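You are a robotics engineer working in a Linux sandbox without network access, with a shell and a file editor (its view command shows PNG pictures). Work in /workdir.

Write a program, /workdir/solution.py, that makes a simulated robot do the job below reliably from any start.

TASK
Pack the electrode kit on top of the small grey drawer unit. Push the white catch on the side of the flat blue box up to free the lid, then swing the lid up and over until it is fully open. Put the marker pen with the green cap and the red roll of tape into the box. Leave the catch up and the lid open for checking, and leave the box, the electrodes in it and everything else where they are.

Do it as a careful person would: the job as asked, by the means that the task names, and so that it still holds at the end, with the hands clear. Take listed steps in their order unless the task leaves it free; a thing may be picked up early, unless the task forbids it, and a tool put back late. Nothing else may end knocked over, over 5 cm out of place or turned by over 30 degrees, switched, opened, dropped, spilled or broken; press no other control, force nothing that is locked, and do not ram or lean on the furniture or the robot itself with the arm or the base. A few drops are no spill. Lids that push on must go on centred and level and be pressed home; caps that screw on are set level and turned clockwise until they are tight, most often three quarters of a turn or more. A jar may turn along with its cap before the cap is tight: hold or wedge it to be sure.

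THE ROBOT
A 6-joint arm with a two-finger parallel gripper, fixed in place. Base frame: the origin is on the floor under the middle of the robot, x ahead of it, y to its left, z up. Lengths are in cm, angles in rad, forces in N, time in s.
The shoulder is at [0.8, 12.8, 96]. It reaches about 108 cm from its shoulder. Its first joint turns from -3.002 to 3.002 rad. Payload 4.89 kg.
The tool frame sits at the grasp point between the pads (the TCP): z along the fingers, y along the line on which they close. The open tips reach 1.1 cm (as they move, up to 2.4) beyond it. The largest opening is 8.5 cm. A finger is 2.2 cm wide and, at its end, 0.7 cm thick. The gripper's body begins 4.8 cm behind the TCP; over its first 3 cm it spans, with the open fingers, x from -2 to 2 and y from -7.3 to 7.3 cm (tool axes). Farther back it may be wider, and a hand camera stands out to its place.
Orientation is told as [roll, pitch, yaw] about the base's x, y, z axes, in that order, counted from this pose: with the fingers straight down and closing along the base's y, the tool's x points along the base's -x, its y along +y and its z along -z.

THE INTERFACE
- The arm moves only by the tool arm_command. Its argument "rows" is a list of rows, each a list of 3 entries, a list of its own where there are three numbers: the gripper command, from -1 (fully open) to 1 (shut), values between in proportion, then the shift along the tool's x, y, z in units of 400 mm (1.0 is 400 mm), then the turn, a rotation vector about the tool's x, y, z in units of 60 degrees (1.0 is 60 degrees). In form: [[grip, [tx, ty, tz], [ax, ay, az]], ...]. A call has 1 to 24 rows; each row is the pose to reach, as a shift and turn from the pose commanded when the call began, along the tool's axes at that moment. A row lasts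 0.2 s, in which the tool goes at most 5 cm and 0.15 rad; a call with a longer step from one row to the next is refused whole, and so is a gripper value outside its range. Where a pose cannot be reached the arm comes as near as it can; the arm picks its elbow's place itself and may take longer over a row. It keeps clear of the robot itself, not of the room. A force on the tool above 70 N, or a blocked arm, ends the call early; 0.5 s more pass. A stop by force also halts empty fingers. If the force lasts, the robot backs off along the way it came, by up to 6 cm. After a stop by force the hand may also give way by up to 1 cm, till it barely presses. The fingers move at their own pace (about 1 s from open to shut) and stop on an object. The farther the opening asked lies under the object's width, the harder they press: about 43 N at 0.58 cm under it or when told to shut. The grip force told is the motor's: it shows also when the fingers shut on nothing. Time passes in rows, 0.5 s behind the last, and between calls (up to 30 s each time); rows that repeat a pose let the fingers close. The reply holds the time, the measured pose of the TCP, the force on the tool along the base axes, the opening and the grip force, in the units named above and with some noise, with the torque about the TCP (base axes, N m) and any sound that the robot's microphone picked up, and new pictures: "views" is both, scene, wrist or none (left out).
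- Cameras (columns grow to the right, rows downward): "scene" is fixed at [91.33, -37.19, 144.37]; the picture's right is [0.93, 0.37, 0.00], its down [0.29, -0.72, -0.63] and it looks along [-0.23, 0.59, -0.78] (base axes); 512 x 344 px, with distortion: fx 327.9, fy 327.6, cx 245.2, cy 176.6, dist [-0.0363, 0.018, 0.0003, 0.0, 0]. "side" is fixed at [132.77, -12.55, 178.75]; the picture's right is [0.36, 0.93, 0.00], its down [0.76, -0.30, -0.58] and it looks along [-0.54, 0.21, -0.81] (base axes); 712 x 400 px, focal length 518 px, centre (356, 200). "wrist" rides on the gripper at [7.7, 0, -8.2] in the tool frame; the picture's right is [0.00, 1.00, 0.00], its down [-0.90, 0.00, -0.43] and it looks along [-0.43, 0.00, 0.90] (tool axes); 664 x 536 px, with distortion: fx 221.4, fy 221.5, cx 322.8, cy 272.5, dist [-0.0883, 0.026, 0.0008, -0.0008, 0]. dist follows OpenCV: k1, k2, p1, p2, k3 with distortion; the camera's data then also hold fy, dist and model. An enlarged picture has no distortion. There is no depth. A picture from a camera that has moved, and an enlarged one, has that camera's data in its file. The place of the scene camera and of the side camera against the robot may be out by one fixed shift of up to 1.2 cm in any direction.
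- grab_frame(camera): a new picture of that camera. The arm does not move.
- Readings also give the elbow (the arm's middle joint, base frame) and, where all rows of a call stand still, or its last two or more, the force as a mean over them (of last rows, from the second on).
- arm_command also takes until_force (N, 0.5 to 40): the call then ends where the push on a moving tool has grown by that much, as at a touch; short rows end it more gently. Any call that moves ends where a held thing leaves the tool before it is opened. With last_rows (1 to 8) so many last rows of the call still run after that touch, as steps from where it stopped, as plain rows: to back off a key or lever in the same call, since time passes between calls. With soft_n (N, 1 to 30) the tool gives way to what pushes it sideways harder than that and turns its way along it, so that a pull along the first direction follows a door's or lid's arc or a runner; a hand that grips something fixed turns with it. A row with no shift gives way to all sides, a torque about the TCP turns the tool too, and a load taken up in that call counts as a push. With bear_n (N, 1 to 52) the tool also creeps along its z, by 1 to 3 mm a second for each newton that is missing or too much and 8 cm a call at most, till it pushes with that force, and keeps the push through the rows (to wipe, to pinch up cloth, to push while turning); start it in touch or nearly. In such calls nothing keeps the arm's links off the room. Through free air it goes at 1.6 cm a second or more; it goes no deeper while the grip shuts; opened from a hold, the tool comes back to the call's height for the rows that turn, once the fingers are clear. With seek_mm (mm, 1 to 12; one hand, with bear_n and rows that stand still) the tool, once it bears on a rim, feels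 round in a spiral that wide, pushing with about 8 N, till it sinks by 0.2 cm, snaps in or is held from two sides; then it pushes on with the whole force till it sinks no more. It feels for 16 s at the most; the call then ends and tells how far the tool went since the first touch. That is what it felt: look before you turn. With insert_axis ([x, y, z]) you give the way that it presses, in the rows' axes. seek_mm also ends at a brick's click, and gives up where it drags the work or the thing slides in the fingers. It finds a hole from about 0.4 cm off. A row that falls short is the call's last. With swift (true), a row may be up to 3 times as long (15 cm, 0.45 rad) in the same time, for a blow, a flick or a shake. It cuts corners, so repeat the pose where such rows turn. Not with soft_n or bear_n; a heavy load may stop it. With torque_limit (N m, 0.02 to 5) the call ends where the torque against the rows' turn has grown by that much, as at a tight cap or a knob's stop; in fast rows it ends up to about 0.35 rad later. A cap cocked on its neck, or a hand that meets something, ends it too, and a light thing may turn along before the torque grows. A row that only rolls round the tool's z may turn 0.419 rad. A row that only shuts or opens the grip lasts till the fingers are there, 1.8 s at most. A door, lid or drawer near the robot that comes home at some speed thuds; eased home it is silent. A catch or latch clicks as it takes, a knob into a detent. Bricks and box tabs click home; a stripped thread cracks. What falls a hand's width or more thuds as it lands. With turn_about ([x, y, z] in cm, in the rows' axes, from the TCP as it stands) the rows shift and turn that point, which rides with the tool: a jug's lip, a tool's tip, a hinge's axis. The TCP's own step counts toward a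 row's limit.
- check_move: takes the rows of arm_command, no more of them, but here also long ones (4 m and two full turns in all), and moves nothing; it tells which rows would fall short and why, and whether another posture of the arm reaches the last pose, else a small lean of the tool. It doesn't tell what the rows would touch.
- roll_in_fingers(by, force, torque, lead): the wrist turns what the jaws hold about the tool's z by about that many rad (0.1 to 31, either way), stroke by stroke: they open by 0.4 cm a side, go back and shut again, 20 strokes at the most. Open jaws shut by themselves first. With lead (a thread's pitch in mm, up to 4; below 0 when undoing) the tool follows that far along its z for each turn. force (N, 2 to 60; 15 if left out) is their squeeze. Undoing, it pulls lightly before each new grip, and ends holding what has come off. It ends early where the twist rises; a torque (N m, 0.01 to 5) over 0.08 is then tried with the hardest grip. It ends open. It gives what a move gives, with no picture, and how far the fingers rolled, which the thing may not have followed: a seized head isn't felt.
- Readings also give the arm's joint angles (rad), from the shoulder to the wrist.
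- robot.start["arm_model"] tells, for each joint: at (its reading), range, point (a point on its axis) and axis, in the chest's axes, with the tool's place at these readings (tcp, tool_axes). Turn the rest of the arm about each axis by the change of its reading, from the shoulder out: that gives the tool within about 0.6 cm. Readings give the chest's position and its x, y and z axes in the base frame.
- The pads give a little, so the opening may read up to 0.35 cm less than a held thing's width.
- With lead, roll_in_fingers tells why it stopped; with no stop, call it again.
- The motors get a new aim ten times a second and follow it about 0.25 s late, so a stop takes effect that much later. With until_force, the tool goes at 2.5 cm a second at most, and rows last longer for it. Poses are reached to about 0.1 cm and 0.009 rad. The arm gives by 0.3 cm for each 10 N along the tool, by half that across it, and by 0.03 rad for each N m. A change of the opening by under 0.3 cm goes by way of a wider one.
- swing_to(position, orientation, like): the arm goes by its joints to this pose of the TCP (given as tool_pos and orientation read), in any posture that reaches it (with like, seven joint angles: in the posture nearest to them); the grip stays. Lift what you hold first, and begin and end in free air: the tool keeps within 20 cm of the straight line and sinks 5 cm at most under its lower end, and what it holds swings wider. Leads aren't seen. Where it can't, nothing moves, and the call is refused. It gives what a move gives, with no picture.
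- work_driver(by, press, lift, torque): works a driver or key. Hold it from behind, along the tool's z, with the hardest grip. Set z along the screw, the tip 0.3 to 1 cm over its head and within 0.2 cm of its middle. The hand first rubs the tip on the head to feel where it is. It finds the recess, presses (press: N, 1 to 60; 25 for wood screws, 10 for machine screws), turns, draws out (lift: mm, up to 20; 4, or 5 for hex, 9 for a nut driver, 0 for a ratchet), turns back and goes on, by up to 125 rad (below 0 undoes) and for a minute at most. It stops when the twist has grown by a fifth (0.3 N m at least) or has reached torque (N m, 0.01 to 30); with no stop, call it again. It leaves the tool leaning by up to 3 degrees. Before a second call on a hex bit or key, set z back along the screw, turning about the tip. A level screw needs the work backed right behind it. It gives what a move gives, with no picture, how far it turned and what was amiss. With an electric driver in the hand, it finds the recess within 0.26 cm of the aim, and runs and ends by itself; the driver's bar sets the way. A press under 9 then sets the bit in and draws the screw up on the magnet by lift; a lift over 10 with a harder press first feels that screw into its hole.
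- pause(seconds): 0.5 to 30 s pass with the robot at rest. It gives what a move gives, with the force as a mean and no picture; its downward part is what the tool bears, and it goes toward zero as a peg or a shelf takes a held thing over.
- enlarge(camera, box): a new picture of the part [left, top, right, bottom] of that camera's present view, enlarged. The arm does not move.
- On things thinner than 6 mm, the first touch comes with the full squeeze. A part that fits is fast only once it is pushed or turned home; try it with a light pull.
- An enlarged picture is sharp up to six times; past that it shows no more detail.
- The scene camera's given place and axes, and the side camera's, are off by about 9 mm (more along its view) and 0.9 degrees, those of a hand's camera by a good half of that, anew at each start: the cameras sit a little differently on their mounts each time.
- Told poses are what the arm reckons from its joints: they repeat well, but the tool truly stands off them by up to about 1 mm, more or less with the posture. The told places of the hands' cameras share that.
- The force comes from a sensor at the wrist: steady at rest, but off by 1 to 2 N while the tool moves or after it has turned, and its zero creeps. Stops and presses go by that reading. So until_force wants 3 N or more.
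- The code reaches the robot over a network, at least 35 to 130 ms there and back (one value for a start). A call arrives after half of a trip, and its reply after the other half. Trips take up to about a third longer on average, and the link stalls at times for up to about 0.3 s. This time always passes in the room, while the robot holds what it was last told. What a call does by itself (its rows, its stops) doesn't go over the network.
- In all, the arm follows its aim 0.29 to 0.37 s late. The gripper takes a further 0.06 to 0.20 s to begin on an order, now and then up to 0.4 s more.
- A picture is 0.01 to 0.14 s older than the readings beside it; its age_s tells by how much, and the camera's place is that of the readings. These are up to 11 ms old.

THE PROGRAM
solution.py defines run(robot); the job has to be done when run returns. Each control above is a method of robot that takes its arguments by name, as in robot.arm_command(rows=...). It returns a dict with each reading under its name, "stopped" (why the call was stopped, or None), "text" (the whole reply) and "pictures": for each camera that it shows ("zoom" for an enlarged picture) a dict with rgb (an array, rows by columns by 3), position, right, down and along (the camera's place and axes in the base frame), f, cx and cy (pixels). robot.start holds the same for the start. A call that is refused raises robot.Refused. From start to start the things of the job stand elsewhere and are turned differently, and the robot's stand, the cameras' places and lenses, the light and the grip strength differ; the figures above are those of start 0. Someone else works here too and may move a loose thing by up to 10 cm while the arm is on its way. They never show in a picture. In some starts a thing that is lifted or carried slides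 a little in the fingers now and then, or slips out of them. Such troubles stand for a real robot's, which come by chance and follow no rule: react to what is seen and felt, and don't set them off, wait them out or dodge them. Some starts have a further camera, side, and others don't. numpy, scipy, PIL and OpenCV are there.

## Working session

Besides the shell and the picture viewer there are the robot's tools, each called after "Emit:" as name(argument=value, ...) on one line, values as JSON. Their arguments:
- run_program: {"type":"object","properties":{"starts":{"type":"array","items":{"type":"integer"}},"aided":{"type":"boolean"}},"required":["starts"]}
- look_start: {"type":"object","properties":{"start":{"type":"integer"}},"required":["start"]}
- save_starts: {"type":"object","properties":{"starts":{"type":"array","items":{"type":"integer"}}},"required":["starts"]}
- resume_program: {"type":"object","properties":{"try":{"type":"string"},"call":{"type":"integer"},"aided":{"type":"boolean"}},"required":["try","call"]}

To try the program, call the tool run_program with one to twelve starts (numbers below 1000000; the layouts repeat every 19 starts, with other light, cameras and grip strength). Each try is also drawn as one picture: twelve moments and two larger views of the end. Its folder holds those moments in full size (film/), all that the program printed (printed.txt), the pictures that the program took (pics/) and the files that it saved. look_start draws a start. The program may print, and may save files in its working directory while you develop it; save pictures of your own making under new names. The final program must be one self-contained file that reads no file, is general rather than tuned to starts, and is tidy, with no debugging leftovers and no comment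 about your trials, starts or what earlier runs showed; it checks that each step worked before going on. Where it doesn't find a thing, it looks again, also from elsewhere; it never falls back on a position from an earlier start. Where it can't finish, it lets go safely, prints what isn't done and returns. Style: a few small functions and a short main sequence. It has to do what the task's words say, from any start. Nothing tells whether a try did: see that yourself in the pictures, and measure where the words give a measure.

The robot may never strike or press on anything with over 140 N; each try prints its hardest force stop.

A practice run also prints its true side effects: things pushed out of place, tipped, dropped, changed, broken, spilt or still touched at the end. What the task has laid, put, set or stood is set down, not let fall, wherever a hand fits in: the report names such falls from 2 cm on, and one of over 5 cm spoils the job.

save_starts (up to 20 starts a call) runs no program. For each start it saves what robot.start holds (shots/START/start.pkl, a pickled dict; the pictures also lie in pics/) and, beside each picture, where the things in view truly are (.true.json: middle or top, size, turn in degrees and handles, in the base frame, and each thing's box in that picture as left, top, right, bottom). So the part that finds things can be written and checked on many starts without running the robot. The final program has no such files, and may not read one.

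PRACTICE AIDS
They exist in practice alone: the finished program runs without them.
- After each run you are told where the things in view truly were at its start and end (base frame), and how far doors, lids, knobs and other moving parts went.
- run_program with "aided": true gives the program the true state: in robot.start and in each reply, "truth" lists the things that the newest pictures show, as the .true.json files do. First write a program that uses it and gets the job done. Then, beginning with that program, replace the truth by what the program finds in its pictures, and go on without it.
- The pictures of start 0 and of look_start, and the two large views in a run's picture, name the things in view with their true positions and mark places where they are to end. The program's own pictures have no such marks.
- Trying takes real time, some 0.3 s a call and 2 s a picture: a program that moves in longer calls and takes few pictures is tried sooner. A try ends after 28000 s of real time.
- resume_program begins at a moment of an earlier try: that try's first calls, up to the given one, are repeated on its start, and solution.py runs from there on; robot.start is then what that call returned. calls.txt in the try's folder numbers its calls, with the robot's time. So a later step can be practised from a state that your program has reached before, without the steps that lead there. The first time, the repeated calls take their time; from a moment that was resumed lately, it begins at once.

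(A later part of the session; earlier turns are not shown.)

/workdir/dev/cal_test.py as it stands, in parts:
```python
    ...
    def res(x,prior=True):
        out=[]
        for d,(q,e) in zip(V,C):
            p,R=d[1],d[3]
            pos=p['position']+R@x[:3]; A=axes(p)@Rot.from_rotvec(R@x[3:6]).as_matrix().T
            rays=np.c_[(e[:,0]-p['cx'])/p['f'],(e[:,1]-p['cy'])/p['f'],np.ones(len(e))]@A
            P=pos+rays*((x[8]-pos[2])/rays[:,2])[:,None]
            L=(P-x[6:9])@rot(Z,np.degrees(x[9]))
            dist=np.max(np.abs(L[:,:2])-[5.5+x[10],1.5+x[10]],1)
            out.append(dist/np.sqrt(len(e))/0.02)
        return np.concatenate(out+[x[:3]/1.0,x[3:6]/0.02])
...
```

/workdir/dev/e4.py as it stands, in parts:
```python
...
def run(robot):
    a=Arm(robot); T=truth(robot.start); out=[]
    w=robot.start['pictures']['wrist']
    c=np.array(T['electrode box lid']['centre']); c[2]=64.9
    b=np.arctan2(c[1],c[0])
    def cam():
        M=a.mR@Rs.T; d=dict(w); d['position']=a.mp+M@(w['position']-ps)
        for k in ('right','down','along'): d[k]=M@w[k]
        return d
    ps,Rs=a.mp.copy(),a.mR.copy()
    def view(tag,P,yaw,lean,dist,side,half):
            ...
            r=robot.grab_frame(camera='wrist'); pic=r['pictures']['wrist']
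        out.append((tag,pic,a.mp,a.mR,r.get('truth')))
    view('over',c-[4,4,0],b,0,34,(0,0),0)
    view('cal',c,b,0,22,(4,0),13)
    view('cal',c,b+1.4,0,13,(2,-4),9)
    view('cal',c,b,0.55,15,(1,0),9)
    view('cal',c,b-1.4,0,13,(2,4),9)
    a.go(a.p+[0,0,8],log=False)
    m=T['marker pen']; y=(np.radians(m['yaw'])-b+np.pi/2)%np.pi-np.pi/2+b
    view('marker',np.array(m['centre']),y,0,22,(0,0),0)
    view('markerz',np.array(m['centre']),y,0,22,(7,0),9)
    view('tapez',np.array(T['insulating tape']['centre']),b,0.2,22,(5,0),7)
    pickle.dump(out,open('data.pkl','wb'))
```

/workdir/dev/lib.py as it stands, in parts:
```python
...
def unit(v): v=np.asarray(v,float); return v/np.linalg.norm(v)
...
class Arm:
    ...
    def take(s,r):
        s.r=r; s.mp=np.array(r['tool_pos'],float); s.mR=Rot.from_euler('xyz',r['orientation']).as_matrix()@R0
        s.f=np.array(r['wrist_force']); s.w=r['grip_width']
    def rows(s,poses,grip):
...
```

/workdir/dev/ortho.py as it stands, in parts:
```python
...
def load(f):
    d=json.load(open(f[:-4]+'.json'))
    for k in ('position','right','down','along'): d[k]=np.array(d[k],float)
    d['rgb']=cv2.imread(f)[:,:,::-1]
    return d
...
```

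View /workdir/v/a.png

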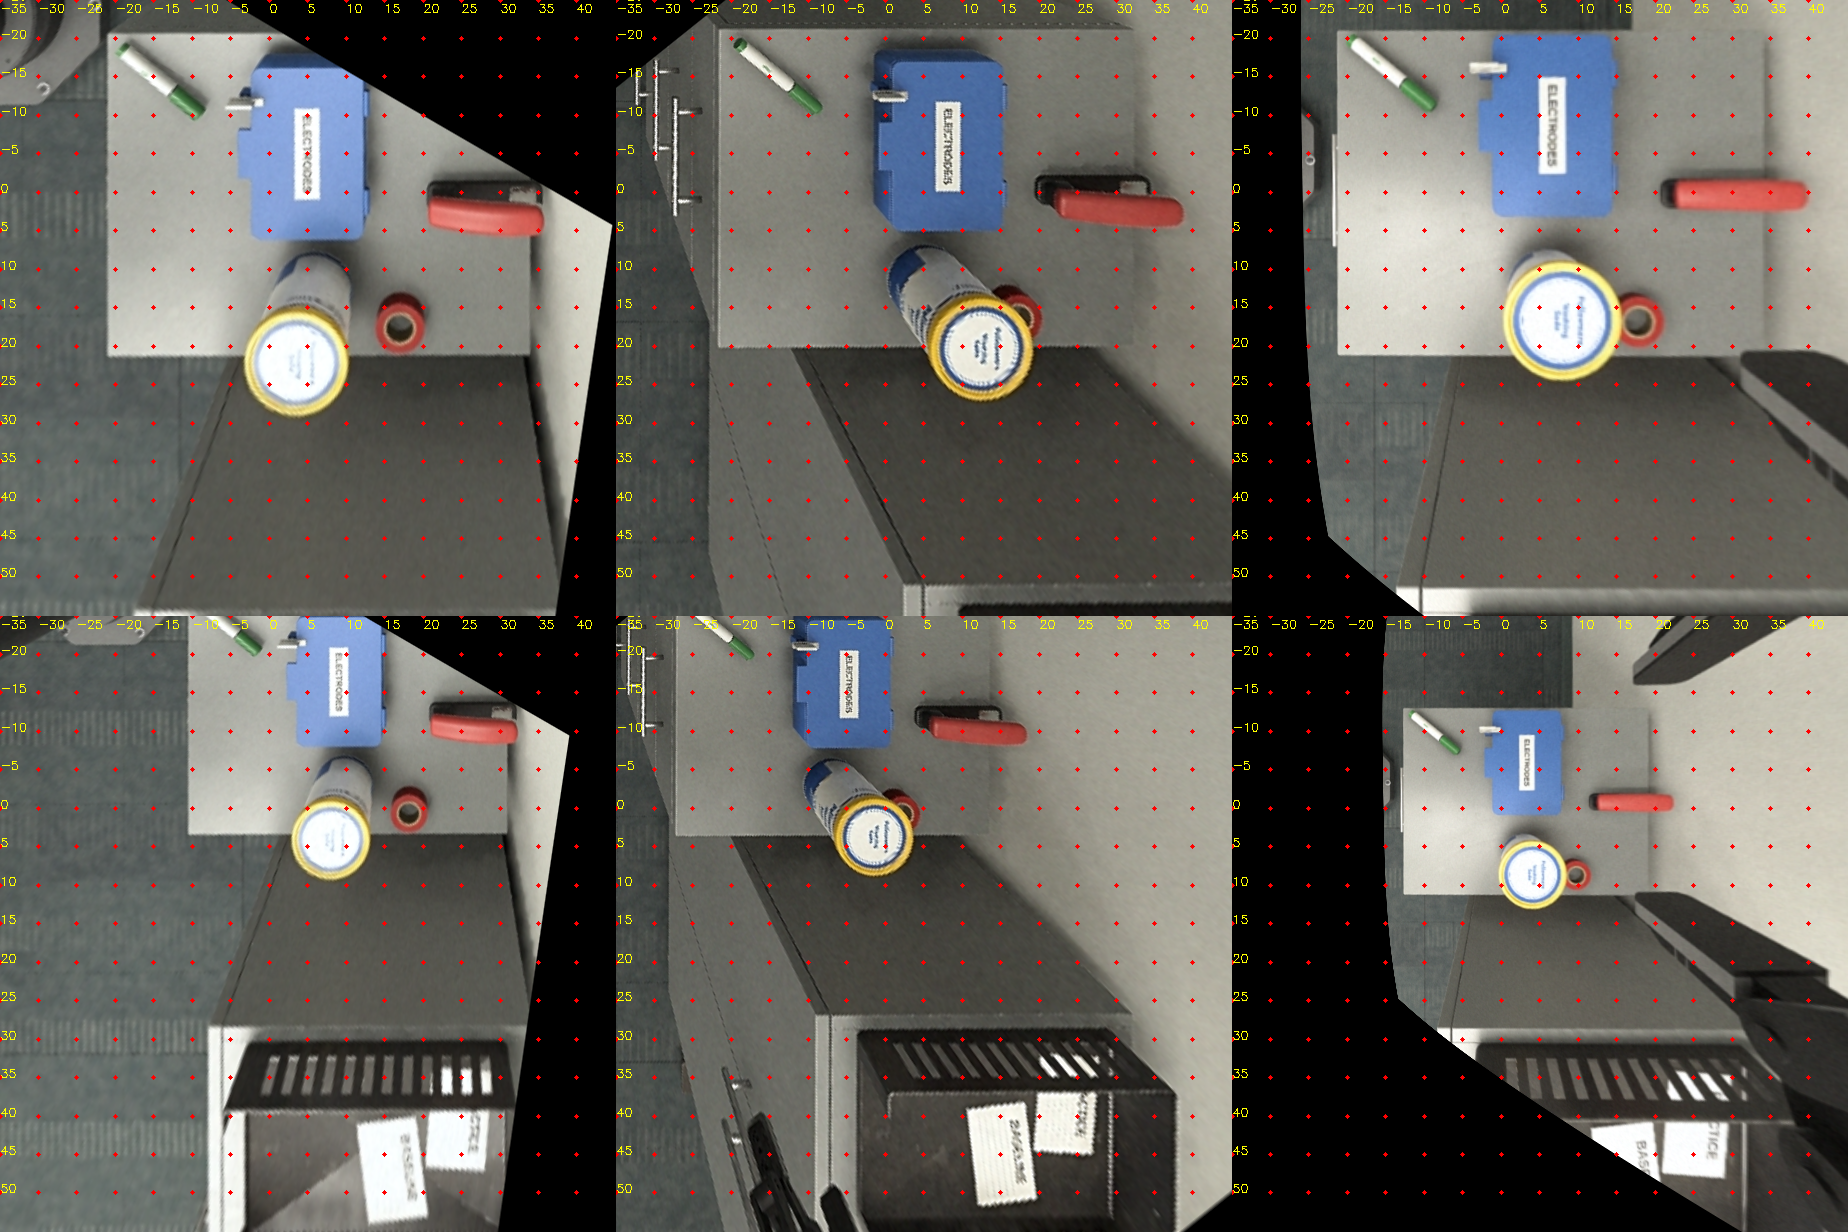

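```bash
cd /workdir; cat > dev/main.py <<'EOF'
"""Open the electrode box and pack the marker pen and the roll of tape into it.

Lengths are in cm. A thing's pose is (x, y, z of the surface under it, yaw). A hand pose is
(x, y, z, yaw, lean); a positive lean tips the fingers away from the hand camera's side.
The box's own x points from its tab to its hinge, and its y to the end with the catch.
"""
from collections import namedtuple
from itertools import product

import cv2
import numpy as np
from scipy.optimize import least_squares, minimize
from scipy.spatial.transform import Rotation

TRIES = 5
UNIT_HEIGHT = 60.0  # first guess, measured during calibration
TRAVEL_HEIGHT = 25.0  # over the unit: clears the open lid
FULL_OPENING = 8.5
WRIST_LENGTH, WRIST_REACH, ARM_ROOT = 24.2, 89.5, np.array([6.0, 0.0, 96.0])
RIM, LID_TOP, FLOOR, INSIDE = 4.4, 4.88, 0.4, np.array([6.65, 10.25])
HINGE, CATCH = np.array([7.3, 0.0, RIM]), np.array([-7.7, 6.5, 0.0])
LABEL = np.array([1.5, 5.5])
LID_OPEN, CATCH_OPEN = 105, 90


class Unfinished(Exception):
    """A step could not be done."""


# ---------------------------------------------------------------- shapes

def turn(axis, angle):
    return Rotation.from_euler(axis, angle).as_matrix()


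def placed(points, pose):
    return np.asarray(points) @ turn("z", pose[3]).T + pose[:3]


def local(points, pose):
    return (np.asarray(points) - pose[:3]) @ turn("z", pose[3])


def grid(*spans, step=0.5):
    axes = [np.linspace(low, high, int(np.ceil((high - low) / step)) + 1) for low, high in spans]
    return np.stack(np.meshgrid(*axes), -1).reshape(-1, len(spans))


def prism(half_x, half_y, radius, *heights):
    """Outlines of a rectangle with round corners, at the given heights."""
    angles = (np.arange(48) + 0.5) * np.pi / 24
    ring = np.c_[np.cos(angles), np.sin(angles)]
    outline = np.sign(ring) * [half_x - radius, half_y - radius] + radius * ring
    return np.vstack([np.c_[outline, np.full(len(ring), z)] for z in heights])


def disc(radius, *heights):
    return prism(radius, radius, radius, *heights)


def rod(radius, *ends):
    return disc(radius, *ends)[:, ::-1] + [0, 0, radius]


def swung(points, lid):
    return (points - HINGE) @ turn("y", np.radians(lid)).T + HINGE


# patches: (convex solids, holes) that show in the colour; body: points to keep the hand off.
Shape = namedtuple("Shape", "colour patches body")
# half: footprint; yaws, shifts: possible grips; spot: its favoured place in the box.
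Item = namedtuple("Item", "width opening half yaws shifts spot")

SHAPES = {
    "marker pen": Shape("green", [([rod(0.88, 2.05, 6.7)], []), ([rod(0.82, -6.75, -5.95)], [])],
                        grid((-6.75, 6.75), (-0.9, 0.9), (1.8, 1.8))),
    "tape": Shape("red", [([disc(3.1, 0, 1.9)], [disc(2.05, 1.9)])], disc(3.1, 1.9)),
    "tub": Shape("yellow", [([disc(5.9, 10.1, 11.1)], [disc(4.9, 11.1)])],
                 np.vstack([disc(5.9, 11.1, 10.1), disc(5.3, 7, 3)])),
    "stapler": Shape("red", [([prism(7.3, 1.7, 1.2, 3.6, 5.0)], [])],
                     grid((-7.7, 7.7), (-1.9, 1.9), (5.6, 5.6))),
}
ITEMS = {
    "marker pen": Item(1.7, 4.0, (6.75, 1.0), (0, 180), (0, -1.5, 1.5, -3), (-3.0, -2.6)),
    "tape": Item(6.2, 8.2, (3.1, 3.1), range(0, 360, 10), (0,), (2.0, -2.6)),
}


def box_shape(lid):
    lid_parts = [prism(6.9, 10.5, 1.3, RIM, LID_TOP), prism(0.8, 3, 0.1, RIM, LID_TOP) - [7.7, 0, 0]]
    solids = [prism(6.9, 10.5, 1.3, 0.5, RIM)] + [swung(part, lid) for part in lid_parts]
    label = [prism(*LABEL, 0, LID_TOP)] if lid == 0 else []
    x, y = INSIDE
    walls = [grid((-x, x), (side * y, side * y), (RIM, RIM)) for side in (-1, 1)]
    walls += [grid((side * x, side * x), (-y, y), (RIM, RIM)) for side in (-1, 1)]
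    body = walls + [swung(grid((-8.5, 6.9), (-10.5, 10.5), (RIM, RIM), step=1.0), lid),
                    grid((-0.6, 0.6), (-1.6, 2.7), (7, 7)) + CATCH]
    return Shape("blue", [(solids, label)], np.vstack(body))


# ---------------------------------------------------------------- pictures

def colour_gains(rgb):
    """Gains that make the mostly grey room grey."""
    pixels = rgb.reshape(-1, 3).astype(np.float32)
    level = pixels.max(axis=1)
    pixels = pixels[(level >= min(70, np.median(level))) & (level < 245)] + 1
    return 1 / np.median(pixels / pixels.mean(axis=1, keepdims=True), axis=0)


class View:
    """A picture without distortion or colour cast, and the camera that took it."""

    def __init__(self, picture, gains):
        self.lens = np.array([[picture["f"], 0, picture["cx"]],
                              [0, picture.get("fy", picture["f"]), picture["cy"]], [0, 0, 1]])
        rgb = cv2.undistort(picture["rgb"], self.lens, np.array(picture.get("dist", np.zeros(5))))
        smooth = cv2.GaussianBlur(rgb.astype(np.float32), (0, 0), 0.7)
        self.rgb = np.minimum(smooth * gains, 255 * gains.min())
        self.told = picture["position"], np.array([picture[k] for k in ("right", "down", "along")])
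        self.position, self.axes = self.told

    def correct(self, mount, tool_axes):
        """Apply the hand camera's mounting error (shift and turn, in the tool's axes)."""
        self.position = self.told[0] + tool_axes @ mount[:3]
        self.axes = self.told[1] @ Rotation.from_rotvec(tool_axes @ mount[3:]).as_matrix().T
        return self

    def pixels(self, points):
        seen = (np.atleast_2d(points) - self.position) @ self.axes.T @ self.lens.T
        return seen[:, :2] / np.maximum(seen[:, 2:], 1.0)

    def on_level(self, pixels, z):
        rays = np.c_[pixels, np.ones(len(pixels))] @ np.linalg.inv(self.lens).T @ self.axes
        return self.position + rays * (z - self.position[2]) / np.minimum(rays[:, 2:], -0.01)

    def sample(self, image, points):
        at = self.pixels(points).astype(np.float32)[None]
        return cv2.remap(image, at, None, cv2.INTER_LINEAR)[0]

    def mask(self, colour):
        r, g, b = np.moveaxis(self.rgb, 2, 0)
        strong, weak, least = {"blue": (b, r, 0.13), "red": (r, g, 0.17),
                               "green": (g, np.maximum(r, b), 0.09),
                               "yellow": (np.minimum(r, g), b, 0.09)}[colour]
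        return np.uint8(255 * ((strong - weak) / (strong + weak + 25) > least))


def likeness(view, mask, shape, pose):
    """How well the shape at this pose covers the mask around it, from 0 to 1."""
    scores = []
    for solids, holes in shape.patches:
        outlines = [view.pixels(placed(part, pose)) for part in solids + holes]
        corners = np.vstack(outlines)
        scale = 160 / max(np.ptp(corners, axis=0).max(), 1)
        shift = 100 - scale * (corners.min(axis=0) + corners.max(axis=0)) / 2
        seen = cv2.warpAffine(mask, np.c_[scale * np.eye(2), shift], (200, 200))
        drawn = np.zeros_like(seen)
        for index, outline in enumerate(outlines):
            hull = cv2.convexHull(np.int32(16 * (scale * outline + shift)))
            cv2.fillConvexPoly(drawn, hull, 255 * (index < len(solids)), cv2.LINE_AA, 4)
        scores.append(np.minimum(seen, drawn).sum() / max(np.maximum(seen, drawn).sum(), 1))
    return np.mean(scores)


def fit(view, shape, guesses):
    """Refine the best guess, either way round; return its likeness and pose."""
    mask = view.mask(shape.colour)
    guess = max(guesses, key=lambda pose: likeness(view, mask, shape, pose))
    moves = np.array([[1, 0, 0, 0], [0, 1, 0, 0], [0, 0, 0, 0.1]])
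    results = []
    for start in (guess, guess + [0, 0, 0, np.pi]):
        best = minimize(lambda step: -likeness(view, mask, shape, start + step @ moves), np.zeros(3),
                        method="Nelder-Mead",
                        options={"initial_simplex": 0.5 * np.eye(4, 3), "xatol": 0.01, "fatol": 1e-3})
        results.append((-best.fun, start + best.x @ moves))
    return max(results, key=lambda result: result[0])


def find(view, shape, top):
    """Try the shape on each patch of its colour within reach; return likeness and pose."""
    contours, _ = cv2.findContours(view.mask(shape.colour), cv2.RETR_LIST, cv2.CHAIN_APPROX_NONE)
    anchor = np.vstack(shape.patches[0][0]).mean(axis=0)
    guesses = []
    for contour in sorted(contours, key=cv2.contourArea)[-6:]:
        spot = view.on_level(contour.mean(axis=0), top + anchor[2])[0]
        if np.hypot(*spot[:2]) < 115:
            guesses += [np.r_[spot - turn("z", yaw) @ anchor, yaw]
                        for yaw in np.radians(np.arange(0, 360, 6))]
    return fit(view, shape, guesses) if guesses else (0.0, None)


def label_outline(view):
    contours, tree = cv2.findContours(view.mask("blue"), cv2.RETR_CCOMP, cv2.CHAIN_APPROX_NONE)
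    holes = [contour for index, contour in enumerate(contours) if tree[0, index, 3] >= 0]
    return max(holes, key=cv2.contourArea)[:, 0] if holes else np.zeros((1, 2))


def catch_angle(view, box):
    """The turn of the catch at which its top faces lie on the whitest pixels."""
    faces = np.vstack([grid((-1.3, 1.3), (-0.15, 0.15), (6.9, 6.9), step=0.15),
                       grid((1.7, 2.5), (-0.35, 0.35), (5.35, 5.35), step=0.15)])
    white = view.rgb.min(axis=2)
    return max(range(-10, 101, 2), key=lambda angle: view.sample(
        white, placed(placed(faces, np.r_[CATCH, np.radians(angle)]), box)).mean())


# ---------------------------------------------------------------- the hand

def tool_axes(pose):
    return turn("z", pose[3]) @ turn("y", -pose[4]) @ np.diag([-1.0, 1.0, -1.0])


def tip_length(opening):
    return np.interp(opening, [1.5, 3.0, 6.2, FULL_OPENING], [2.4, 2.33, 1.82, 1.1])


def drawn_back(pose, distance):
    return pose - np.r_[distance * tool_axes(pose)[:, 2], 0, 0]


def raised_to(pose, z):
    return drawn_back(pose, max(0.0, z - pose[2]) / np.cos(pose[4]))


def wrist_roll(pose):
    """The yaw counted from the middle of the last joint's range."""
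    return (pose[3] - np.arctan2(pose[1], pose[0]) + 0.17 + np.pi) % (2 * np.pi) - np.pi


def unwound(pose):
    return np.r_[pose[:3], np.arctan2(pose[1], pose[0]) - 0.17 + wrist_roll(pose), pose[4]]


def overreach(pose):
    return np.linalg.norm(drawn_back(pose, WRIST_LENGTH)[:3] - ARM_ROOT) - WRIST_REACH


def reachable(pose):
    return overreach(pose) <= 0 and abs(wrist_roll(pose)) < 2.85


def between(start, end, step):
    span = np.abs(end - start)
    count = int(max(np.linalg.norm(span[:3]) / step, np.linalg.norm(span[3:]) / 0.11)) + 1
    return list(np.linspace(start, end, count + 1)[1:])


class Hand:
    def __init__(self, robot):
        self.robot, self.opening, self.mount = robot, FULL_OPENING, np.zeros(6)
        self.gains = {name: colour_gains(picture["rgb"])
                      for name, picture in robot.start["pictures"].items()}
        self.read(robot.start)
        self.first_view = self.picture(robot.start["pictures"]["wrist"], "wrist")
        self.first_place = self.pose[:3], self.axes

    def read(self, reply):
        _, pitch, yaw = reply["orientation"]
        self.pose = unwound(np.r_[reply["tool_pos"], yaw, -pitch])
        self.axes = Rotation.from_euler("xyz", reply["orientation"]).as_matrix() * [-1, 1, -1]
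        self.width = reply["grip_width"]

    def row(self, pose):
        shift = (pose[:3] - self.pose[:3]) @ self.axes / 40
        spin = Rotation.from_matrix(self.axes.T @ tool_axes(pose)).as_rotvec() / np.radians(60)
        return [1 - 2 * self.opening / FULL_OPENING, shift.tolist(), spin.tolist()]

    def move(self, *corners, step=3.5, **guard):
        """Go through these poses in straight lines; False if something stopped the hand."""
        corners = [self.pose] + [unwound(pose) for pose in corners]
        poses = [pose for leg in zip(corners, corners[1:]) for pose in between(*leg, step)]
        poses.append(corners[-1])
        for first in range(0, len(poses), 24):
            rows = [self.row(pose) for pose in poses[first:first + 24]]
            reply = self.robot.arm_command(rows=rows, **guard)
            self.read(reply)
            if reply["stopped"]:
                return False
        return True

    def grip(self, opening):
        self.opening = opening
        self.read(self.robot.arm_command(rows=[[1 - 2 * opening / FULL_OPENING, [0] * 3, [0] * 3]]))

    def travel(self, pose, top):
        """Go up, across and down to a pose in free air."""
        level = top + TRAVEL_HEIGHT
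        if not self.move(raised_to(self.pose, level), raised_to(pose, level), pose):
            raise Unfinished("the hand was stopped on its way")

    def picture(self, picture, camera):
        view = View(picture, self.gains[camera])
        return view.correct(self.mount, self.axes) if camera == "wrist" else view

    def frame(self, camera):
        return self.picture(self.robot.grab_frame(camera=camera)["pictures"][camera], camera)

    def zoom(self, point, radius):
        """An enlarged picture from the hand camera of what lies within radius of the point."""
        origin, axes = self.first_place
        point = origin + axes @ self.axes.T @ (point - self.pose[:3])
        middle = self.first_view.pixels(point)[0]
        half = self.first_view.lens[0, 0] * radius / np.linalg.norm(point - self.first_view.position)
        box = np.clip([middle - half, middle + half], 0, self.first_view.rgb.shape[1::-1])
        reply = self.robot.enlarge(camera="wrist", box=box.astype(int).ravel().tolist())
        return self.picture(reply["pictures"]["zoom"], "wrist")

    def hover(self, point, height, yaw, top):
        """Stand upright over a point, or as near to that as the arm reaches."""
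        pose = np.r_[point[:2], top + height, yaw, 0]
        while overreach(pose) > 0:
            pose[:2] *= 0.99
        pose[3] -= wrist_roll(pose) - np.clip(wrist_roll(pose), -2.7, 2.7)
        self.travel(pose, top)


# ---------------------------------------------------------------- clearance

def gap(cloud, origin, axes, blocks):
    """Least distance from the cloud to blocks (x from, x to, half y, z) that run back along z."""
    x, y, z = ((cloud - origin) @ axes).T[:, :, None]
    low, high, half, front = np.transpose(blocks)
    outside = np.maximum([np.maximum(low - x, x - high), np.abs(y) - half, z - front], 0)
    return np.sqrt((outside ** 2).sum(axis=0).min())


def hand_gap(cloud, pose, opening):
    side, tip = opening / 2, tip_length(opening)
    blocks = [(-1.1, 1.1, side + 1.3, tip + 0.5), (-2, 2, side + 3.2, tip - 4), (-2, 2, 7.4, tip - 6),
              (-5.5, 3.8, 1.8, -8.3), (-3.8, 3.8, 3.8, -10), (0, 9.7, 1.3, -8.2)]
    return gap(cloud, pose[:3], tool_axes(pose), blocks)


def load_gap(cloud, pose, hold, item, opening):
    """Clearance of the hand and of the item that it holds."""
    thing = held_pose(pose, hold)
    block = (-item.half[0], item.half[0], item.half[1], 0)
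    return min(hand_gap(cloud, pose, opening), gap(cloud, thing[:3], tool_axes([*thing, 0]), [block]))


def hand_pose(thing, hold):
    """The hand's pose for a thing's pose; hold is the hand's pose in the thing's frame."""
    return unwound(np.r_[placed(hold[:3], thing), thing[3] + hold[3], hold[4]])


def held_pose(pose, hold):
    yaw = pose[3] - hold[3]
    return np.r_[pose[:3] - turn("z", yaw) @ hold[:3], yaw]


# ---------------------------------------------------------------- what is where

class Scene:
    """What the robot has seen on the drawer unit so far."""

    def __init__(self):
        self.top, self.box, self.lid, self.catch = UNIT_HEIGHT, None, 0, 0
        self.things, self.contents = {}, np.empty((0, 3))

    def note(self, view, names=SHAPES):
        """Note the things that the view shows, and return their names."""
        found = {name: find(view, SHAPES[name], self.top) for name in names}
        found = {name: pose for name, (score, pose) in found.items() if score > 0.6}
        self.things.update(found)
        return set(found)

    def obstacles(self, but):
        bodies = [placed(SHAPES[name].body, pose) for name, pose in self.things.items() if name != but]
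        return np.vstack(bodies + [placed(box_shape(self.lid).body, self.box), self.contents])

    def in_box(self, name):
        outline = local(placed(SHAPES[name].body, self.things[name]), self.box)
        return bool(np.all(np.abs(outline[:, :2]) < INSIDE + 0.5))


def spot_box(hand, scene):
    """Find the shut box roughly: in the fixed cameras, else with the hand camera."""
    def views():
        yield from (hand.frame(camera) for camera in hand.gains if camera != "wrist")
        for bearing in np.radians([0, -40, 40, -80, 80]):
            hand.hover(50 * np.array([np.cos(bearing), np.sin(bearing)]), 45, bearing, scene.top)
            yield hand.frame("wrist")

    for view in views():
        score, pose = find(view, box_shape(0), scene.top)
        if score > 0.72:
            scene.box = pose
            return
    raise Unfinished("the blue box was not found")


def calibrate(hand, scene):
    """Fit the hand camera's mount and the unit's height to four views of the box's label."""
    label, bearing = placed([0, 0, LID_TOP], scene.box), np.arctan2(scene.box[1], scene.box[0])
    shots = []
    for yaw, lean, offset in ((0, 0, (4, 0, 24)), (1.4, 0, (2, -4, 15)), (0, 0.55, (1, 0, 17)),
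                              (-1.4, 0, (2, 4, 15))):
        pose = np.r_[label, bearing + yaw, lean]
        pose[:3] -= tool_axes(pose) @ offset
        hand.move(pose)
        view = hand.zoom(label, 11)
        shots.append((view, hand.axes, label_outline(view)))

    def misfit(values):
        mount, box, bleed = values[:6], values[6:10], values[10]
        parts = [mount / [50, 50, 50, 1, 1, 1]]
        for view, axes, outline in shots:
            edge = local(view.correct(mount, axes).on_level(outline, box[2] + LID_TOP), box)
            parts.append(((np.abs(edge[:, :2]) - LABEL).max(axis=1) - bleed) / np.sqrt(len(edge)))
        return np.concatenate(parts)

    result = least_squares(misfit, np.r_[np.zeros(6), scene.box, 0], x_scale="jac")
    if np.linalg.norm(result.fun[6:]) > 0.12 or abs(result.x[10]) > 0.2:
        return False
    hand.mount, scene.box, scene.top = result.x[:6], result.x[6:10], result.x[8]
    return True


def look_at_box(hand, scene):
    """Measure the box's place, its lid, its catch and what lies in it."""
    hand.opening = FULL_OPENING
    for height, radius, swing in ((30, 19, 0), (38, 32, 0), (38, 32, 0.8), (38, 32, -0.8)):
        hand.hover(placed([-1, 0, 0], scene.box), height, scene.box[3] + swing, scene.top)
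        view = hand.zoom(placed([2, 0, 7], scene.box), radius)
        score, pose = max((find(view, box_shape(lid), scene.top) for lid in (0, LID_OPEN)),
                          key=lambda result: result[0])
        if score > 0.7:
            break
    else:
        raise Unfinished("the box is no longer to be seen")
    blue = view.mask("blue")
    scene.box, scene.catch = pose, catch_angle(view, pose)
    scene.lid = max(range(0, 115, 3), key=lambda lid: likeness(view, blue, box_shape(lid), pose))
    floor = placed(grid((-6, 6), (-9.6, 9.6), (1.1, 1.1), step=0.3), pose)
    scene.contents = floor[(view.sample(blue, floor) < 128) & (scene.lid > 90)]
    return view


def search(hand, scene, name):
    """Look for a loose thing where it was last seen, then all over the unit."""
    hand.opening = FULL_OPENING
    last = scene.things.get(name, scene.box)
    for spot, height, swing in ((last, 30, 0), (scene.box, 38, -1.4), (scene.box, 38, 1.4),
                                (last, 30, -2.2), (last, 30, 2.2), (scene.box, 38, 0)):
        hand.hover(spot, height, np.arctan2(spot[1], spot[0]) + swing, scene.top)
        if name in scene.note(hand.zoom(spot[:3], 24)) or name in scene.note(hand.frame("wrist")):
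            return
    for camera in hand.gains:
        if name in scene.note(hand.frame(camera), [name]):
            return
    raise Unfinished(f"the {name} was not found")


# ---------------------------------------------------------------- the steps

def find_box(hand, scene):
    for _ in range(TRIES):
        spot_box(hand, scene)
        hand.hover(scene.box, 36, np.arctan2(scene.box[1], scene.box[0]), scene.top)
        view = hand.zoom(scene.box[:3], 36)
        score, pose = find(view, box_shape(0), scene.top)
        if score > 0.72:
            scene.box = pose
            if calibrate(hand, scene):
                return
    raise Unfinished("the box could not be measured")


def free_catch(hand, scene):
    """The catch is a turn-button on an upright post: take its fin and give it its quarter turn."""
    for _ in range(TRIES):
        look_at_box(hand, scene)
        if scene.catch > CATCH_OPEN - 8:
            return
        fin = placed(CATCH + [0, 0, 5.7 + tip_length(0)], scene.box)
        angles = np.radians([scene.catch if scene.catch > 6 else 0, CATCH_OPEN])
        ways = [[np.r_[fin, scene.box[3] + side + angle, 0] for angle in angles] for side in (0, np.pi)]
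        start, end = next((way for way in ways if -2.85 < wrist_roll(way[0]) < wrist_roll(way[1]) < 2.85))
        hand.opening = 2.8
        hand.travel(drawn_back(start, 4), scene.top)
        if hand.move(start, step=0.5, until_force=6):
            hand.grip(0)
            if 0.2 < hand.width < 0.9:
                hand.move(end, until_force=25)
            hand.grip(2.2)
    raise Unfinished("the catch did not open")


def open_lid(hand, scene):
    """Slip the shut fingers under the tab and lead the lid round its hinge."""
    def fingertip_at(radius, angle):
        corner = HINGE + radius * np.array([-np.cos(np.radians(angle)), 0, np.sin(np.radians(angle))])
        pose = np.r_[placed(corner, scene.box), scene.box[3], np.radians(35)]
        return pose - np.r_[tool_axes(pose) @ [-1.1, 0, tip_length(0)], 0, 0]

    for _ in range(TRIES):
        if scene.lid > LID_OPEN - 7:
            return
        if scene.catch <= CATCH_OPEN - 8:
            free_catch(hand, scene)
        hand.opening = 0
        under_tab = fingertip_at(15.0, -7.5)
        hand.travel(drawn_back(under_tab, 4.5), scene.top)
        if hand.move(under_tab, step=0.5, until_force=5):
            angles = np.linspace(-7.5, LID_OPEN - 3, 24)[1:]
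            radii = np.interp(angles, [-7.5, 0, 30, 60], [15.0, 14.7, 14.4, 13.2])
            hand.move(*map(fingertip_at, radii, angles), step=1.5, until_force=12)
        hand.move(raised_to(hand.pose, scene.top + TRAVEL_HEIGHT))
        look_at_box(hand, scene)
    raise Unfinished("the lid did not open fully")


def choose_hold(scene, name):
    """The reachable grip with the most room, near upright, with the wrist toward the box."""
    item, cloud, options = ITEMS[name], scene.obstacles(name), []
    for yaw, lean, shift in product(item.yaws, (0, 10, -10, 20, -20, 30), item.shifts):
        tips = np.r_[shift, 0, 0.3 + 1.1 * abs(np.sin(np.radians(lean))), np.radians([yaw, lean])]
        hold = drawn_back(tips, tip_length(item.width))
        pose = hand_pose(scene.things[name], hold)
        if reachable(pose) and reachable(drawn_back(pose, TRAVEL_HEIGHT)):
            room = hand_gap(cloud, pose, item.opening)
            wrist = np.linalg.norm(drawn_back(pose, WRIST_LENGTH)[:2] - scene.box[:2])
            cost = 0.04 * abs(lean - 2) + 0.3 * abs(shift) + 0.1 * abs(wrist_roll(pose)) + 0.05 * wrist
            options.append((2 * min(room, 1.5) - cost, room, hold))
    options = [option for option in options if option[1] > 0.2]
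    if not options:
        raise Unfinished(f"there is no room to take the {name}")
    return max(options, key=lambda option: option[0])[2]


def pick(hand, scene, name):
    """Take the thing after a last close look; return how it is held, or None."""
    item, hold, planned = ITEMS[name], choose_hold(scene, name), scene.things[name]
    hand.opening = FULL_OPENING
    hand.travel(drawn_back(hand_pose(planned, hold), 12), scene.top)
    if name not in scene.note(hand.zoom(planned[:3], 11), [name]):
        return None
    if len(item.yaws) > 2:
        scene.things[name][3] = planned[3]
    pose = hand_pose(scene.things[name], hold)
    if np.any(np.abs(pose - hand_pose(planned, hold)) > [2, 2, 2, 0.3, 1]) \
            or hand_gap(scene.obstacles(name), pose, item.opening) < 0.1:
        return None
    hand.grip(item.opening)
    if hand.move(drawn_back(pose, 6)) and hand.move(pose, step=0.5, until_force=6):
        hand.grip(0)
        if abs(hand.width - item.width) < 0.5:
            return hold
        hand.grip(item.opening)
    return None


def choose_spot(scene, name, hold):
    """A hand pose that lays the held thing on free floor in the box, near its favoured place."""
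    item, cloud, options = ITEMS[name], scene.obstacles(name), []
    yaws = np.radians([90, -90]) if len(item.yaws) == 2 else np.radians(range(0, 360, 30)) - hold[3]
    for (x, y), yaw in product(item.spot + grid((-6, 6), (-4, 4)), yaws):
        spot = np.array([x, y, FLOOR, yaw])
        if np.all(np.abs(placed(SHAPES[name].body, spot)[:, :2]) < INSIDE):
            pose = hand_pose(np.r_[placed(spot[:3], scene.box), scene.box[3] + yaw], hold)
            cost = 0.1 * np.hypot(x - item.spot[0], y - item.spot[1]) + 0.03 * abs(wrist_roll(pose))
            options += [(cost, pose)] if reachable(pose) else []
    best_score, best = -np.inf, None
    for cost, pose in sorted(options, key=lambda option: option[0]):
        if 0.8 - cost < best_score:
            break
        room = load_gap(cloud, pose, hold, item, item.width + 1.0)
        if room > 0.1 and min(room, 0.8) - cost > best_score:
            best_score, best = min(room, 0.8) - cost, pose
    return best


def carry(hand, scene, name, hold, goal):
    """Bring the thing over the goal, no higher than it takes to clear what stands between."""
    item, cloud = ITEMS[name], scene.obstacles(name)
    for height in (6, 8.5, 13, 17, TRAVEL_HEIGHT - 2):
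        start, end = (raised_to(pose, scene.top + hold[2] + height) for pose in (hand.pose, goal))
        if all(load_gap(cloud, pose, hold, item, item.width) > 1.2
               for pose in between(unwound(start), unwound(end), 1.0)[2:-2]):
            break
    return hand.move(start, end, step=2.0)


def measure_hold(hand, name, hold):
    """Correct the hold by how far the thing has slid between the fingers."""
    expected = held_pose(hand.pose, hold)
    along = np.r_[np.cos(hand.pose[3]), np.sin(hand.pose[3]), 0, 0]
    view = hand.zoom(expected[:3], 8)
    mask = view.mask(SHAPES[name].colour)
    score, slide = max((likeness(view, mask, SHAPES[name], expected + slide * along), slide)
                       for slide in np.arange(-4, 4, 0.1))
    return hold - np.r_[slide * along[:3] @ turn("z", expected[3]), 0, 0] if score > 0.2 else hold


def set_down(hand, pose):
    """Lower what is held until it rests; False if it meets something well above the pose."""
    if hand.move(drawn_back(pose, 1.2), step=0.5, until_force=4):
        hand.move(drawn_back(pose, -0.5), step=0.15, until_force=4)
    return hand.pose[2] < pose[2] + 1.8


def holding(hand, name):
    return abs(hand.width - ITEMS[name].width) < 0.7 and hand.opening == 0


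def put_in_box(hand, scene, name, hold):
    """Lay the held thing in the box; if there is no way in, lay it back where it was."""
    origin = hand.pose
    goal = choose_spot(scene, name, hold)
    if goal is not None and carry(hand, scene, name, hold, goal):
        for _ in range(3):
            hold = measure_hold(hand, name, hold)
            goal = choose_spot(scene, name, hold)
            if goal is None or not holding(hand, name) or not carry(hand, scene, name, hold, goal):
                break
            scene.things[name] = held_pose(goal, hold)
            if set_down(hand, goal) or not holding(hand, name):
                return hand.grip(ITEMS[name].width + 1.0)
            hand.move(raised_to(hand.pose, goal[2] + 6))
    if holding(hand, name) and carry(hand, scene, name, hold, origin):
        set_down(hand, origin)
    scene.things[name] = held_pose(np.r_[hand.pose[:2], origin[2], hand.pose[3:]], hold)
    return hand.grip(ITEMS[name].width + 1.0)


def pack(hand, scene, name):
    for _ in range(2 * TRIES):
        search(hand, scene, name)
        hold = None if scene.in_box(name) else pick(hand, scene, name)
        if hold is not None:
            put_in_box(hand, scene, name, hold)
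        hand.move(raised_to(hand.pose, scene.top + TRAVEL_HEIGHT))
        if name in scene.note(look_at_box(hand, scene), ITEMS) and scene.in_box(name):
            return
    raise Unfinished(f"the {name} is not in the box")


def run(robot):
    hand, scene = Hand(robot), Scene()
    try:
        find_box(hand, scene)
        hand.hover(scene.box, 38, np.arctan2(scene.box[1], scene.box[0]), scene.top)
        scene.note(hand.zoom(scene.box[:3], 45))
        free_catch(hand, scene)
        open_lid(hand, scene)
        for name in ITEMS:
            pack(hand, scene, name)
        print("Done: the catch and the lid are open, and the marker pen and the tape are in the box.")
    except (Unfinished, robot.Refused) as trouble:
        print(f"Not finished: {trouble}.")
EOF
cat > dev/shim.py <<'EOF'


# ---- development shim
import pickle as _pk, time as _time
_LOG=[]; _T={}
def _r(x):
    if isinstance(x,(tuple,list)): return [_r(v) for v in x]
    if isinstance(x,np.ndarray): return np.round(x,2).tolist()
    if isinstance(x,(float,np.floating)): return round(float(x),2)
    return x
class _Spy:
    def __init__(s,robot):
        s._r=robot; s.start=robot.start; s.Refused=robot.Refused; s.n=0; s._truth(robot.start)
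    def _truth(s,r):
        for t in r.get('truth') or []:
            old=_T.get(t['name']); _T[t['name']]=t
            if 'drawer' in t['name'] or 'electrode' in t['name'] and 'snap' in t['name']: continue
            if old and (old['centre']!=t['centre'] or old.get('now')!=t.get('now') or old.get('yaw')!=t.get('yaw')):
                print('      TRUTH',t['name'],t['centre'],t.get('yaw',t.get('now')),t.get('tilt',''))
    def __getattr__(s,k):
        f=getattr(s._r,k)
        def g(**kw):
            r=f(**kw); s.n+=1; s._truth(r)
            if k=='arm_command':
                extra=[l for l in r['text'].split('\n') if l.split(':')[0] not in ('time_s','tool_pos','orientation','wrist_force','wrist_torque','grip_width','grasp_force','joint angles','elbow','chest position','chest axes',"joints allow a turn about the tool's z of")]
                print(f"    #{s.n} t{r['time_s']} n{len(kw['rows'])} {r['tool_pos']} {r['orientation'][1:]} F{r['wrist_force']} w{r['grip_width']} {kw.get('until_force','')} {extra or ''}")
                _LOG.append(('q',s.n,r['joint angles']))
            return r
        return g
def _wrap(name,show=True):
    f=globals()[name]
    def g(*a,**k):
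        t=_time.process_time(); out=f(*a,**k); dt=_time.process_time()-t
        sc=[x for x in a if isinstance(x,Scene)]
        if name=='find':
            print('   find',a[1].colour,len(a[1].body),_r(out[0]),None if out[1] is None else _r(np.r_[out[1][:3],np.degrees(out[1][3])%360]),f'{dt:.1f}s')
        elif name in('look_at_box','calibrate'):
            s=sc[0]; print(name,_r(np.r_[s.box[:3],np.degrees(s.box[3])%360]),'lid',s.lid,'catch',s.catch,'contents',len(s.contents),_r(a[0].mount) if name=='calibrate' else '',out if name=='calibrate' else '')
        else: print(name,[x for x in a if isinstance(x,str)],_r(out),f'{dt:.1f}s')
        return out
    globals()[name]=g
for _n in 'find look_at_box calibrate choose_hold choose_spot measure_hold carry set_down pick search free_catch open_lid put_in_box'.split():
    if _n in globals(): _wrap(_n)
_pic=Hand.picture
def _picture(self,picture,camera):
    v=_pic(self,picture,camera); _LOG.append(('pic',getattr(self.robot,'n',0),camera,{k:x for k,x in picture.items() if k!='rgb'},self.mount,self.pose,self.axes,self.gains[camera],dict(_T))); return v
Hand.picture=_picture
_run=run
def run(robot):
    try: _run(_Spy(robot))
    finally: _pk.dump((_LOG,robot.start['arm_model']),open('log.pkl','wb'))
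EOF
cat > dev/t_coarse.py <<'EOF'
import sys,pickle,json,glob,time,numpy as np
from main import *
bad=0
for d in sorted(glob.glob('../shots/*'),key=lambda p:int(p.split('/')[-1])):
    st=pickle.load(open(d+'/start.pkl','rb'))
    T={t['name']:t for f in glob.glob(d+'/pics/*.true.json') for t in json.load(open(f))['things']}
    line=d.split('/')[-1]
    for cam in ('scene','side','wrist'):
        p=st['pictures'][cam]; v=View(p,colour_gains(p['rgb']))
        line+=' | '+cam
        for nm,shape,tn in (('B',box_shape(0),'electrode box lid'),('M',SHAPES['marker pen'],'marker pen'),('T',SHAPES['tape'],'insulating tape')):
            s,q=find(v,shape,60)
            e=np.linalg.norm(q[:2]-T[tn]['centre'][:2]) if q is not None else -1
            line+=f' {nm}{s:.2f}/{e:4.1f}'
    print(line)
EOF
cd dev; time python3 t_coarse.py
```

```text
0 | scene B0.93/ 3.3 M0.42/ 6.8 T0.85/ 2.6 | side B0.93/ 1.0 M0.56/ 0.9 T0.88/ 0.9 | wrist B0.93/ 0.7 M0.00/-1.0 T0.00/-1.0
1 | scene B0.92/ 3.3 M0.71/ 2.8 T0.87/ 2.6 | side B0.94/ 1.0 M0.38/ 0.8 T0.89/ 0.9 | wrist B0.19/ 4.8 M0.41/ 0.5 T0.83/ 0.5
2 | scene B0.56/ 1.1 M0.35/ 1.4 T0.85/ 1.9 | side B0.77/110.9 M0.71/ 0.4 T0.88/ 0.3 | wrist B0.50/ 5.2 M0.42/ 0.4 T0.81/ 0.4
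3 | scene B0.94/ 1.1 M0.66/ 1.0 T0.82/ 1.9 | side B0.93/ 0.2 M0.54/ 0.1 T0.83/ 0.3 | wrist B0.90/ 0.9 M0.74/ 0.9 T0.55/ 1.0
4 | scene B0.94/ 1.7 M0.42/ 7.0 T0.85/ 1.9 | side B0.92/ 1.1 M0.66/ 1.1 T0.85/ 1.2 | wrist B0.85/ 0.6 M0.42/ 0.4 T0.79/ 0.6
5 | scene B0.82/ 1.2 M0.45/ 1.1 T0.89/ 1.0 | side B0.92/ 0.8 M0.72/ 0.8 T0.91/ 0.7 | wrist B0.77/ 0.1 M0.52/ 0.6 T0.83/ 0.5
6 | scene B0.66/144.4 M0.61/ 0.9 T0.83/ 0.9 | side B0.93/ 1.4 M0.67/ 1.1 T0.87/ 1.0 | wrist B0.88/ 1.3 M0.43/ 1.2 T0.43/46.5
7 | scene B0.91/ 1.0 M0.72/ 1.6 T0.85/ 1.0 | side B0.96/ 1.2 M0.54/ 0.7 T0.89/ 1.1 | wrist B0.85/ 0.3 M0.61/ 0.4 T0.78/ 0.5
8 | scene B0.95/ 0.3 M0.63/ 0.2 T0.86/ 0.2 | side B0.96/ 1.6 M0.70/ 1.6 T0.89/ 1.2 | wrist B0.61/ 4.3 M0.35/ 6.2 T0.45/35.0
9 | scene B0.90/ 1.7 M0.61/ 1.5 T0.87/ 1.5 | side B0.88/ 1.0 M0.67/ 0.9 T0.90/ 1.0 | wrist B0.82/ 0.3 M0.52/ 0.1 T0.77/ 0.7
10 | scene B0.89/ 0.7 M0.59/ 0.8 T0.83/ 0.8 | side B0.91/ 1.6 M0.76/ 1.4 T0.39/15.5 | wrist B0.91/ 0.1 M0.56/ 0.5 T0.35/22.7
11 | scene B0.60/ 3.2 M0.42/ 6.6 T0.87/ 2.0 | side B0.73/153.8 M0.40/ 9.4 T0.88/ 0.7 | wrist B0.92/ 0.5 M0.24/ 0.6 T0.62/ 0.9
12 | scene B0.91/ 2.6 M0.60/ 2.5 T0.83/ 2.3 | side B0.91/ 1.0 M0.71/ 0.7 T0.92/ 0.6 | wrist B0.61/ 0.5 M0.37/ 1.0 T0.82/ 0.9
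13 | scene B0.93/ 0.6 M0.71/ 0.3 T0.88/ 0.4 | side B0.95/ 1.9 M0.69/ 1.5 T0.88/ 1.5 | wrist B0.91/ 1.2 M0.40/ 1.8 T0.60/ 2.0
14 | scene B0.94/ 1.4 M0.67/ 1.1 T0.84/ 1.2 | side B0.92/ 1.4 M0.37/ 1.8 T0.83/ 2.0 | wrist B0.94/ 0.8 M0.00/-1.0 T0.00/-1.0
15 | scene B0.91/ 2.8 M0.53/ 2.5 T0.85/ 2.4 | side B0.55/ 4.2 M0.43/ 7.9 T0.89/ 2.1 | wrist B0.54/ 0.7 M0.40/ 1.4 T0.81/ 0.8
16 | scene B0.88/ 2.0 M0.45/ 2.0 T0.87/ 1.4 | side B0.85/ 1.1 M0.39/ 1.3 T0.80/ 1.5 | wrist B0.89/ 0.7 M0.73/ 0.8 T0.78/ 0.7
17 | scene B0.91/ 1.1 M0.64/ 0.5 T0.86/ 1.1 | side B0.77/ 1.1 M0.74/ 0.9 T0.73/ 0.6 | wrist B0.39/ 0.8 M0.37/ 0.5 T0.78/ 0.9
18 | scene B0.91/ 1.5 M0.41/ 1.6 T0.81/ 1.9 | side B0.95/ 1.1 M0.76/ 0.9 T0.92/ 1.2 | wrist B0.94/ 1.5 M0.42/ 1.0 T0.78/ 1.3
119 | scene B0.95/ 1.1 M0.61/ 1.1 T0.87/ 1.1 | side B0.90/ 0.5 M0.58/ 0.2 T0.90/ 0.1 | wrist B0.90/ 0.4 M0.25/ 1.4 T0.45/ 1.1
220 | scene B0.91/ 3.4 M0.46/ 3.0 T0.85/ 3.0 | side B0.94/ 2.4 M0.72/ 2.0 T0.88/ 2.1 | wrist B0.46/ 5.4 M0.32/10.2 T0.76/ 0.7
321 | scene B0.87/ 1.1 M0.61/ 1.1 T0.87/ 1.0 | side B0.85/ 2.1 M0.66/ 1.8 T0.89/ 1.7 | wrist B0.89/ 0.1 M0.43/ 0.8 T0.57/ 1.3
422 | scene B0.94/ 1.4 M0.54/ 1.4 T0.87/ 1.3 | side B0.95/ 0.5 M0.61/ 0.6 T0.86/ 0.7 | wrist B0.73/ 0.6 M0.36/ 9.9 T0.59/ 0.6
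523 | scene B0.86/ 2.4 M0.70/ 1.6 T0.55/ 4.7 | side B0.91/ 1.8 M0.47/ 1.4 T0.75/ 2.0 | wrist B0.59/ 0.6 M0.49/ 1.0 T0.61/ 0.8
624 | scene B0.65/182.3 M0.45/ 3.3 T0.87/ 3.2 | side B0.94/ 0.9 M0.70/ 0.9 T0.92/ 0.5 | wrist B0.76/ 0.6 M0.60/ 0.4 T0.74/ 0.9
725 | scene B0.89/ 1.3 M0.69/ 1.4 T0.77/ 0.9 | side B0.94/ 1.0 M0.60/ 1.3 T0.88/ 0.8 | wrist B0.69/ 0.5 M0.76/ 0.6 T0.50/ 0.9
826 | scene B0.87/ 2.9 M0.51/ 2.7 T0.87/ 2.3 | side B0.94/ 1.0 M0.74/ 1.1 T0.87/ 1.0 | wrist B0.90/ 0.9 M0.60/ 0.5 T0.79/ 0.9
927 | scene B0.90/ 2.1 M0.52/ 1.8 T0.87/ 1.4 | side B0.94/ 1.5 M0.69/ 1.5 T0.90/ 1.6 | wrist B0.90/ 0.8 M0.62/ 0.7 T0.81/ 0.5
1028 | scene B0.86/ 1.6 M0.63/ 1.0 T0.86/ 1.1 | side B0.91/ 1.4 M0.66/ 1.1 T0.89/ 1.0 | wrist B0.67/ 0.4 M0.38/ 0.3 T0.83/ 0.5
1129 | scene B0.94/ 0.3 M0.46/ 0.6 T0.84/ 0.4 | side B0.96/ 0.1 M0.78/ 0.2 T0.90/ 0.2 | wrist B0.74/ 1.0 M0.63/ 0.6 T0.80/ 0.5
1230 | scene B0.92/ 2.5 M0.75/ 1.4 T0.84/ 1.5 | side B0.93/ 1.8 M0.68/ 1.8 T0.90/ 1.6 | wrist B0.55/ 0.8 M0.41/ 1.0 T0.77/ 0.8
1331 | scene B0.93/ 1.7 M0.68/ 1.3 T0.88/ 1.2 | side B0.90/ 1.1 M0.31/ 0.3 T0.76/ 1.5 | wrist B0.70/ 1.1 M0.39/ 1.0 T0.80/ 0.9
1432 | scene B0.86/ 1.6 M0.66/ 1.5 T0.86/ 1.3 | side B0.95/ 1.6 M0.82/ 1.1 T0.91/ 1.6 | wrist B0.92/ 0.8 M0.42/ 0.5 T0.43/38.3
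1533 | scene B0.94/ 1.0 M0.67/ 1.2 T0.87/ 1.3 | side B0.93/ 1.5 M0.49/ 1.9 T0.85/ 2.2 | wrist B0.90/ 0.5 M0.42/ 0.4 T0.39/40.2
1634 | scene B0.90/ 0.5 M0.49/ 0.5 T0.88/ 0.7 | side B0.82/ 1.1 M0.54/ 0.8 T0.66/ 0.7 | wrist B0.92/ 0.2 M0.39/ 0.5 T0.86/ 0.7
1735 | scene B0.93/ 1.1 M0.72/ 1.2 T0.88/ 1.2 | side B0.91/ 0.1 M0.46/ 0.3 T0.85/ 0.2 | wrist B0.70/ 0.9 M0.41/ 0.3 T0.76/ 1.1
1836 | scene B0.91/ 1.4 M0.35/ 5.3 T0.82/ 1.9 | side B0.91/ 2.8 M0.71/ 2.7 T0.90/ 2.9 | wrist B0.45/ 1.0 M0.29/ 0.1 T0.48/40.0
1937 | scene B0.94/ 0.7 M0.72/ 0.7 T0.86/ 0.6 | side B0.94/ 1.1 M0.40/ 1.3 T0.81/ 1.1 | wrist B0.58/ 1.1 M0.42/ 8.3 T0.82/ 0.8
real	1m31.639s
user	1m30.822s
sys	0m1.243s
```

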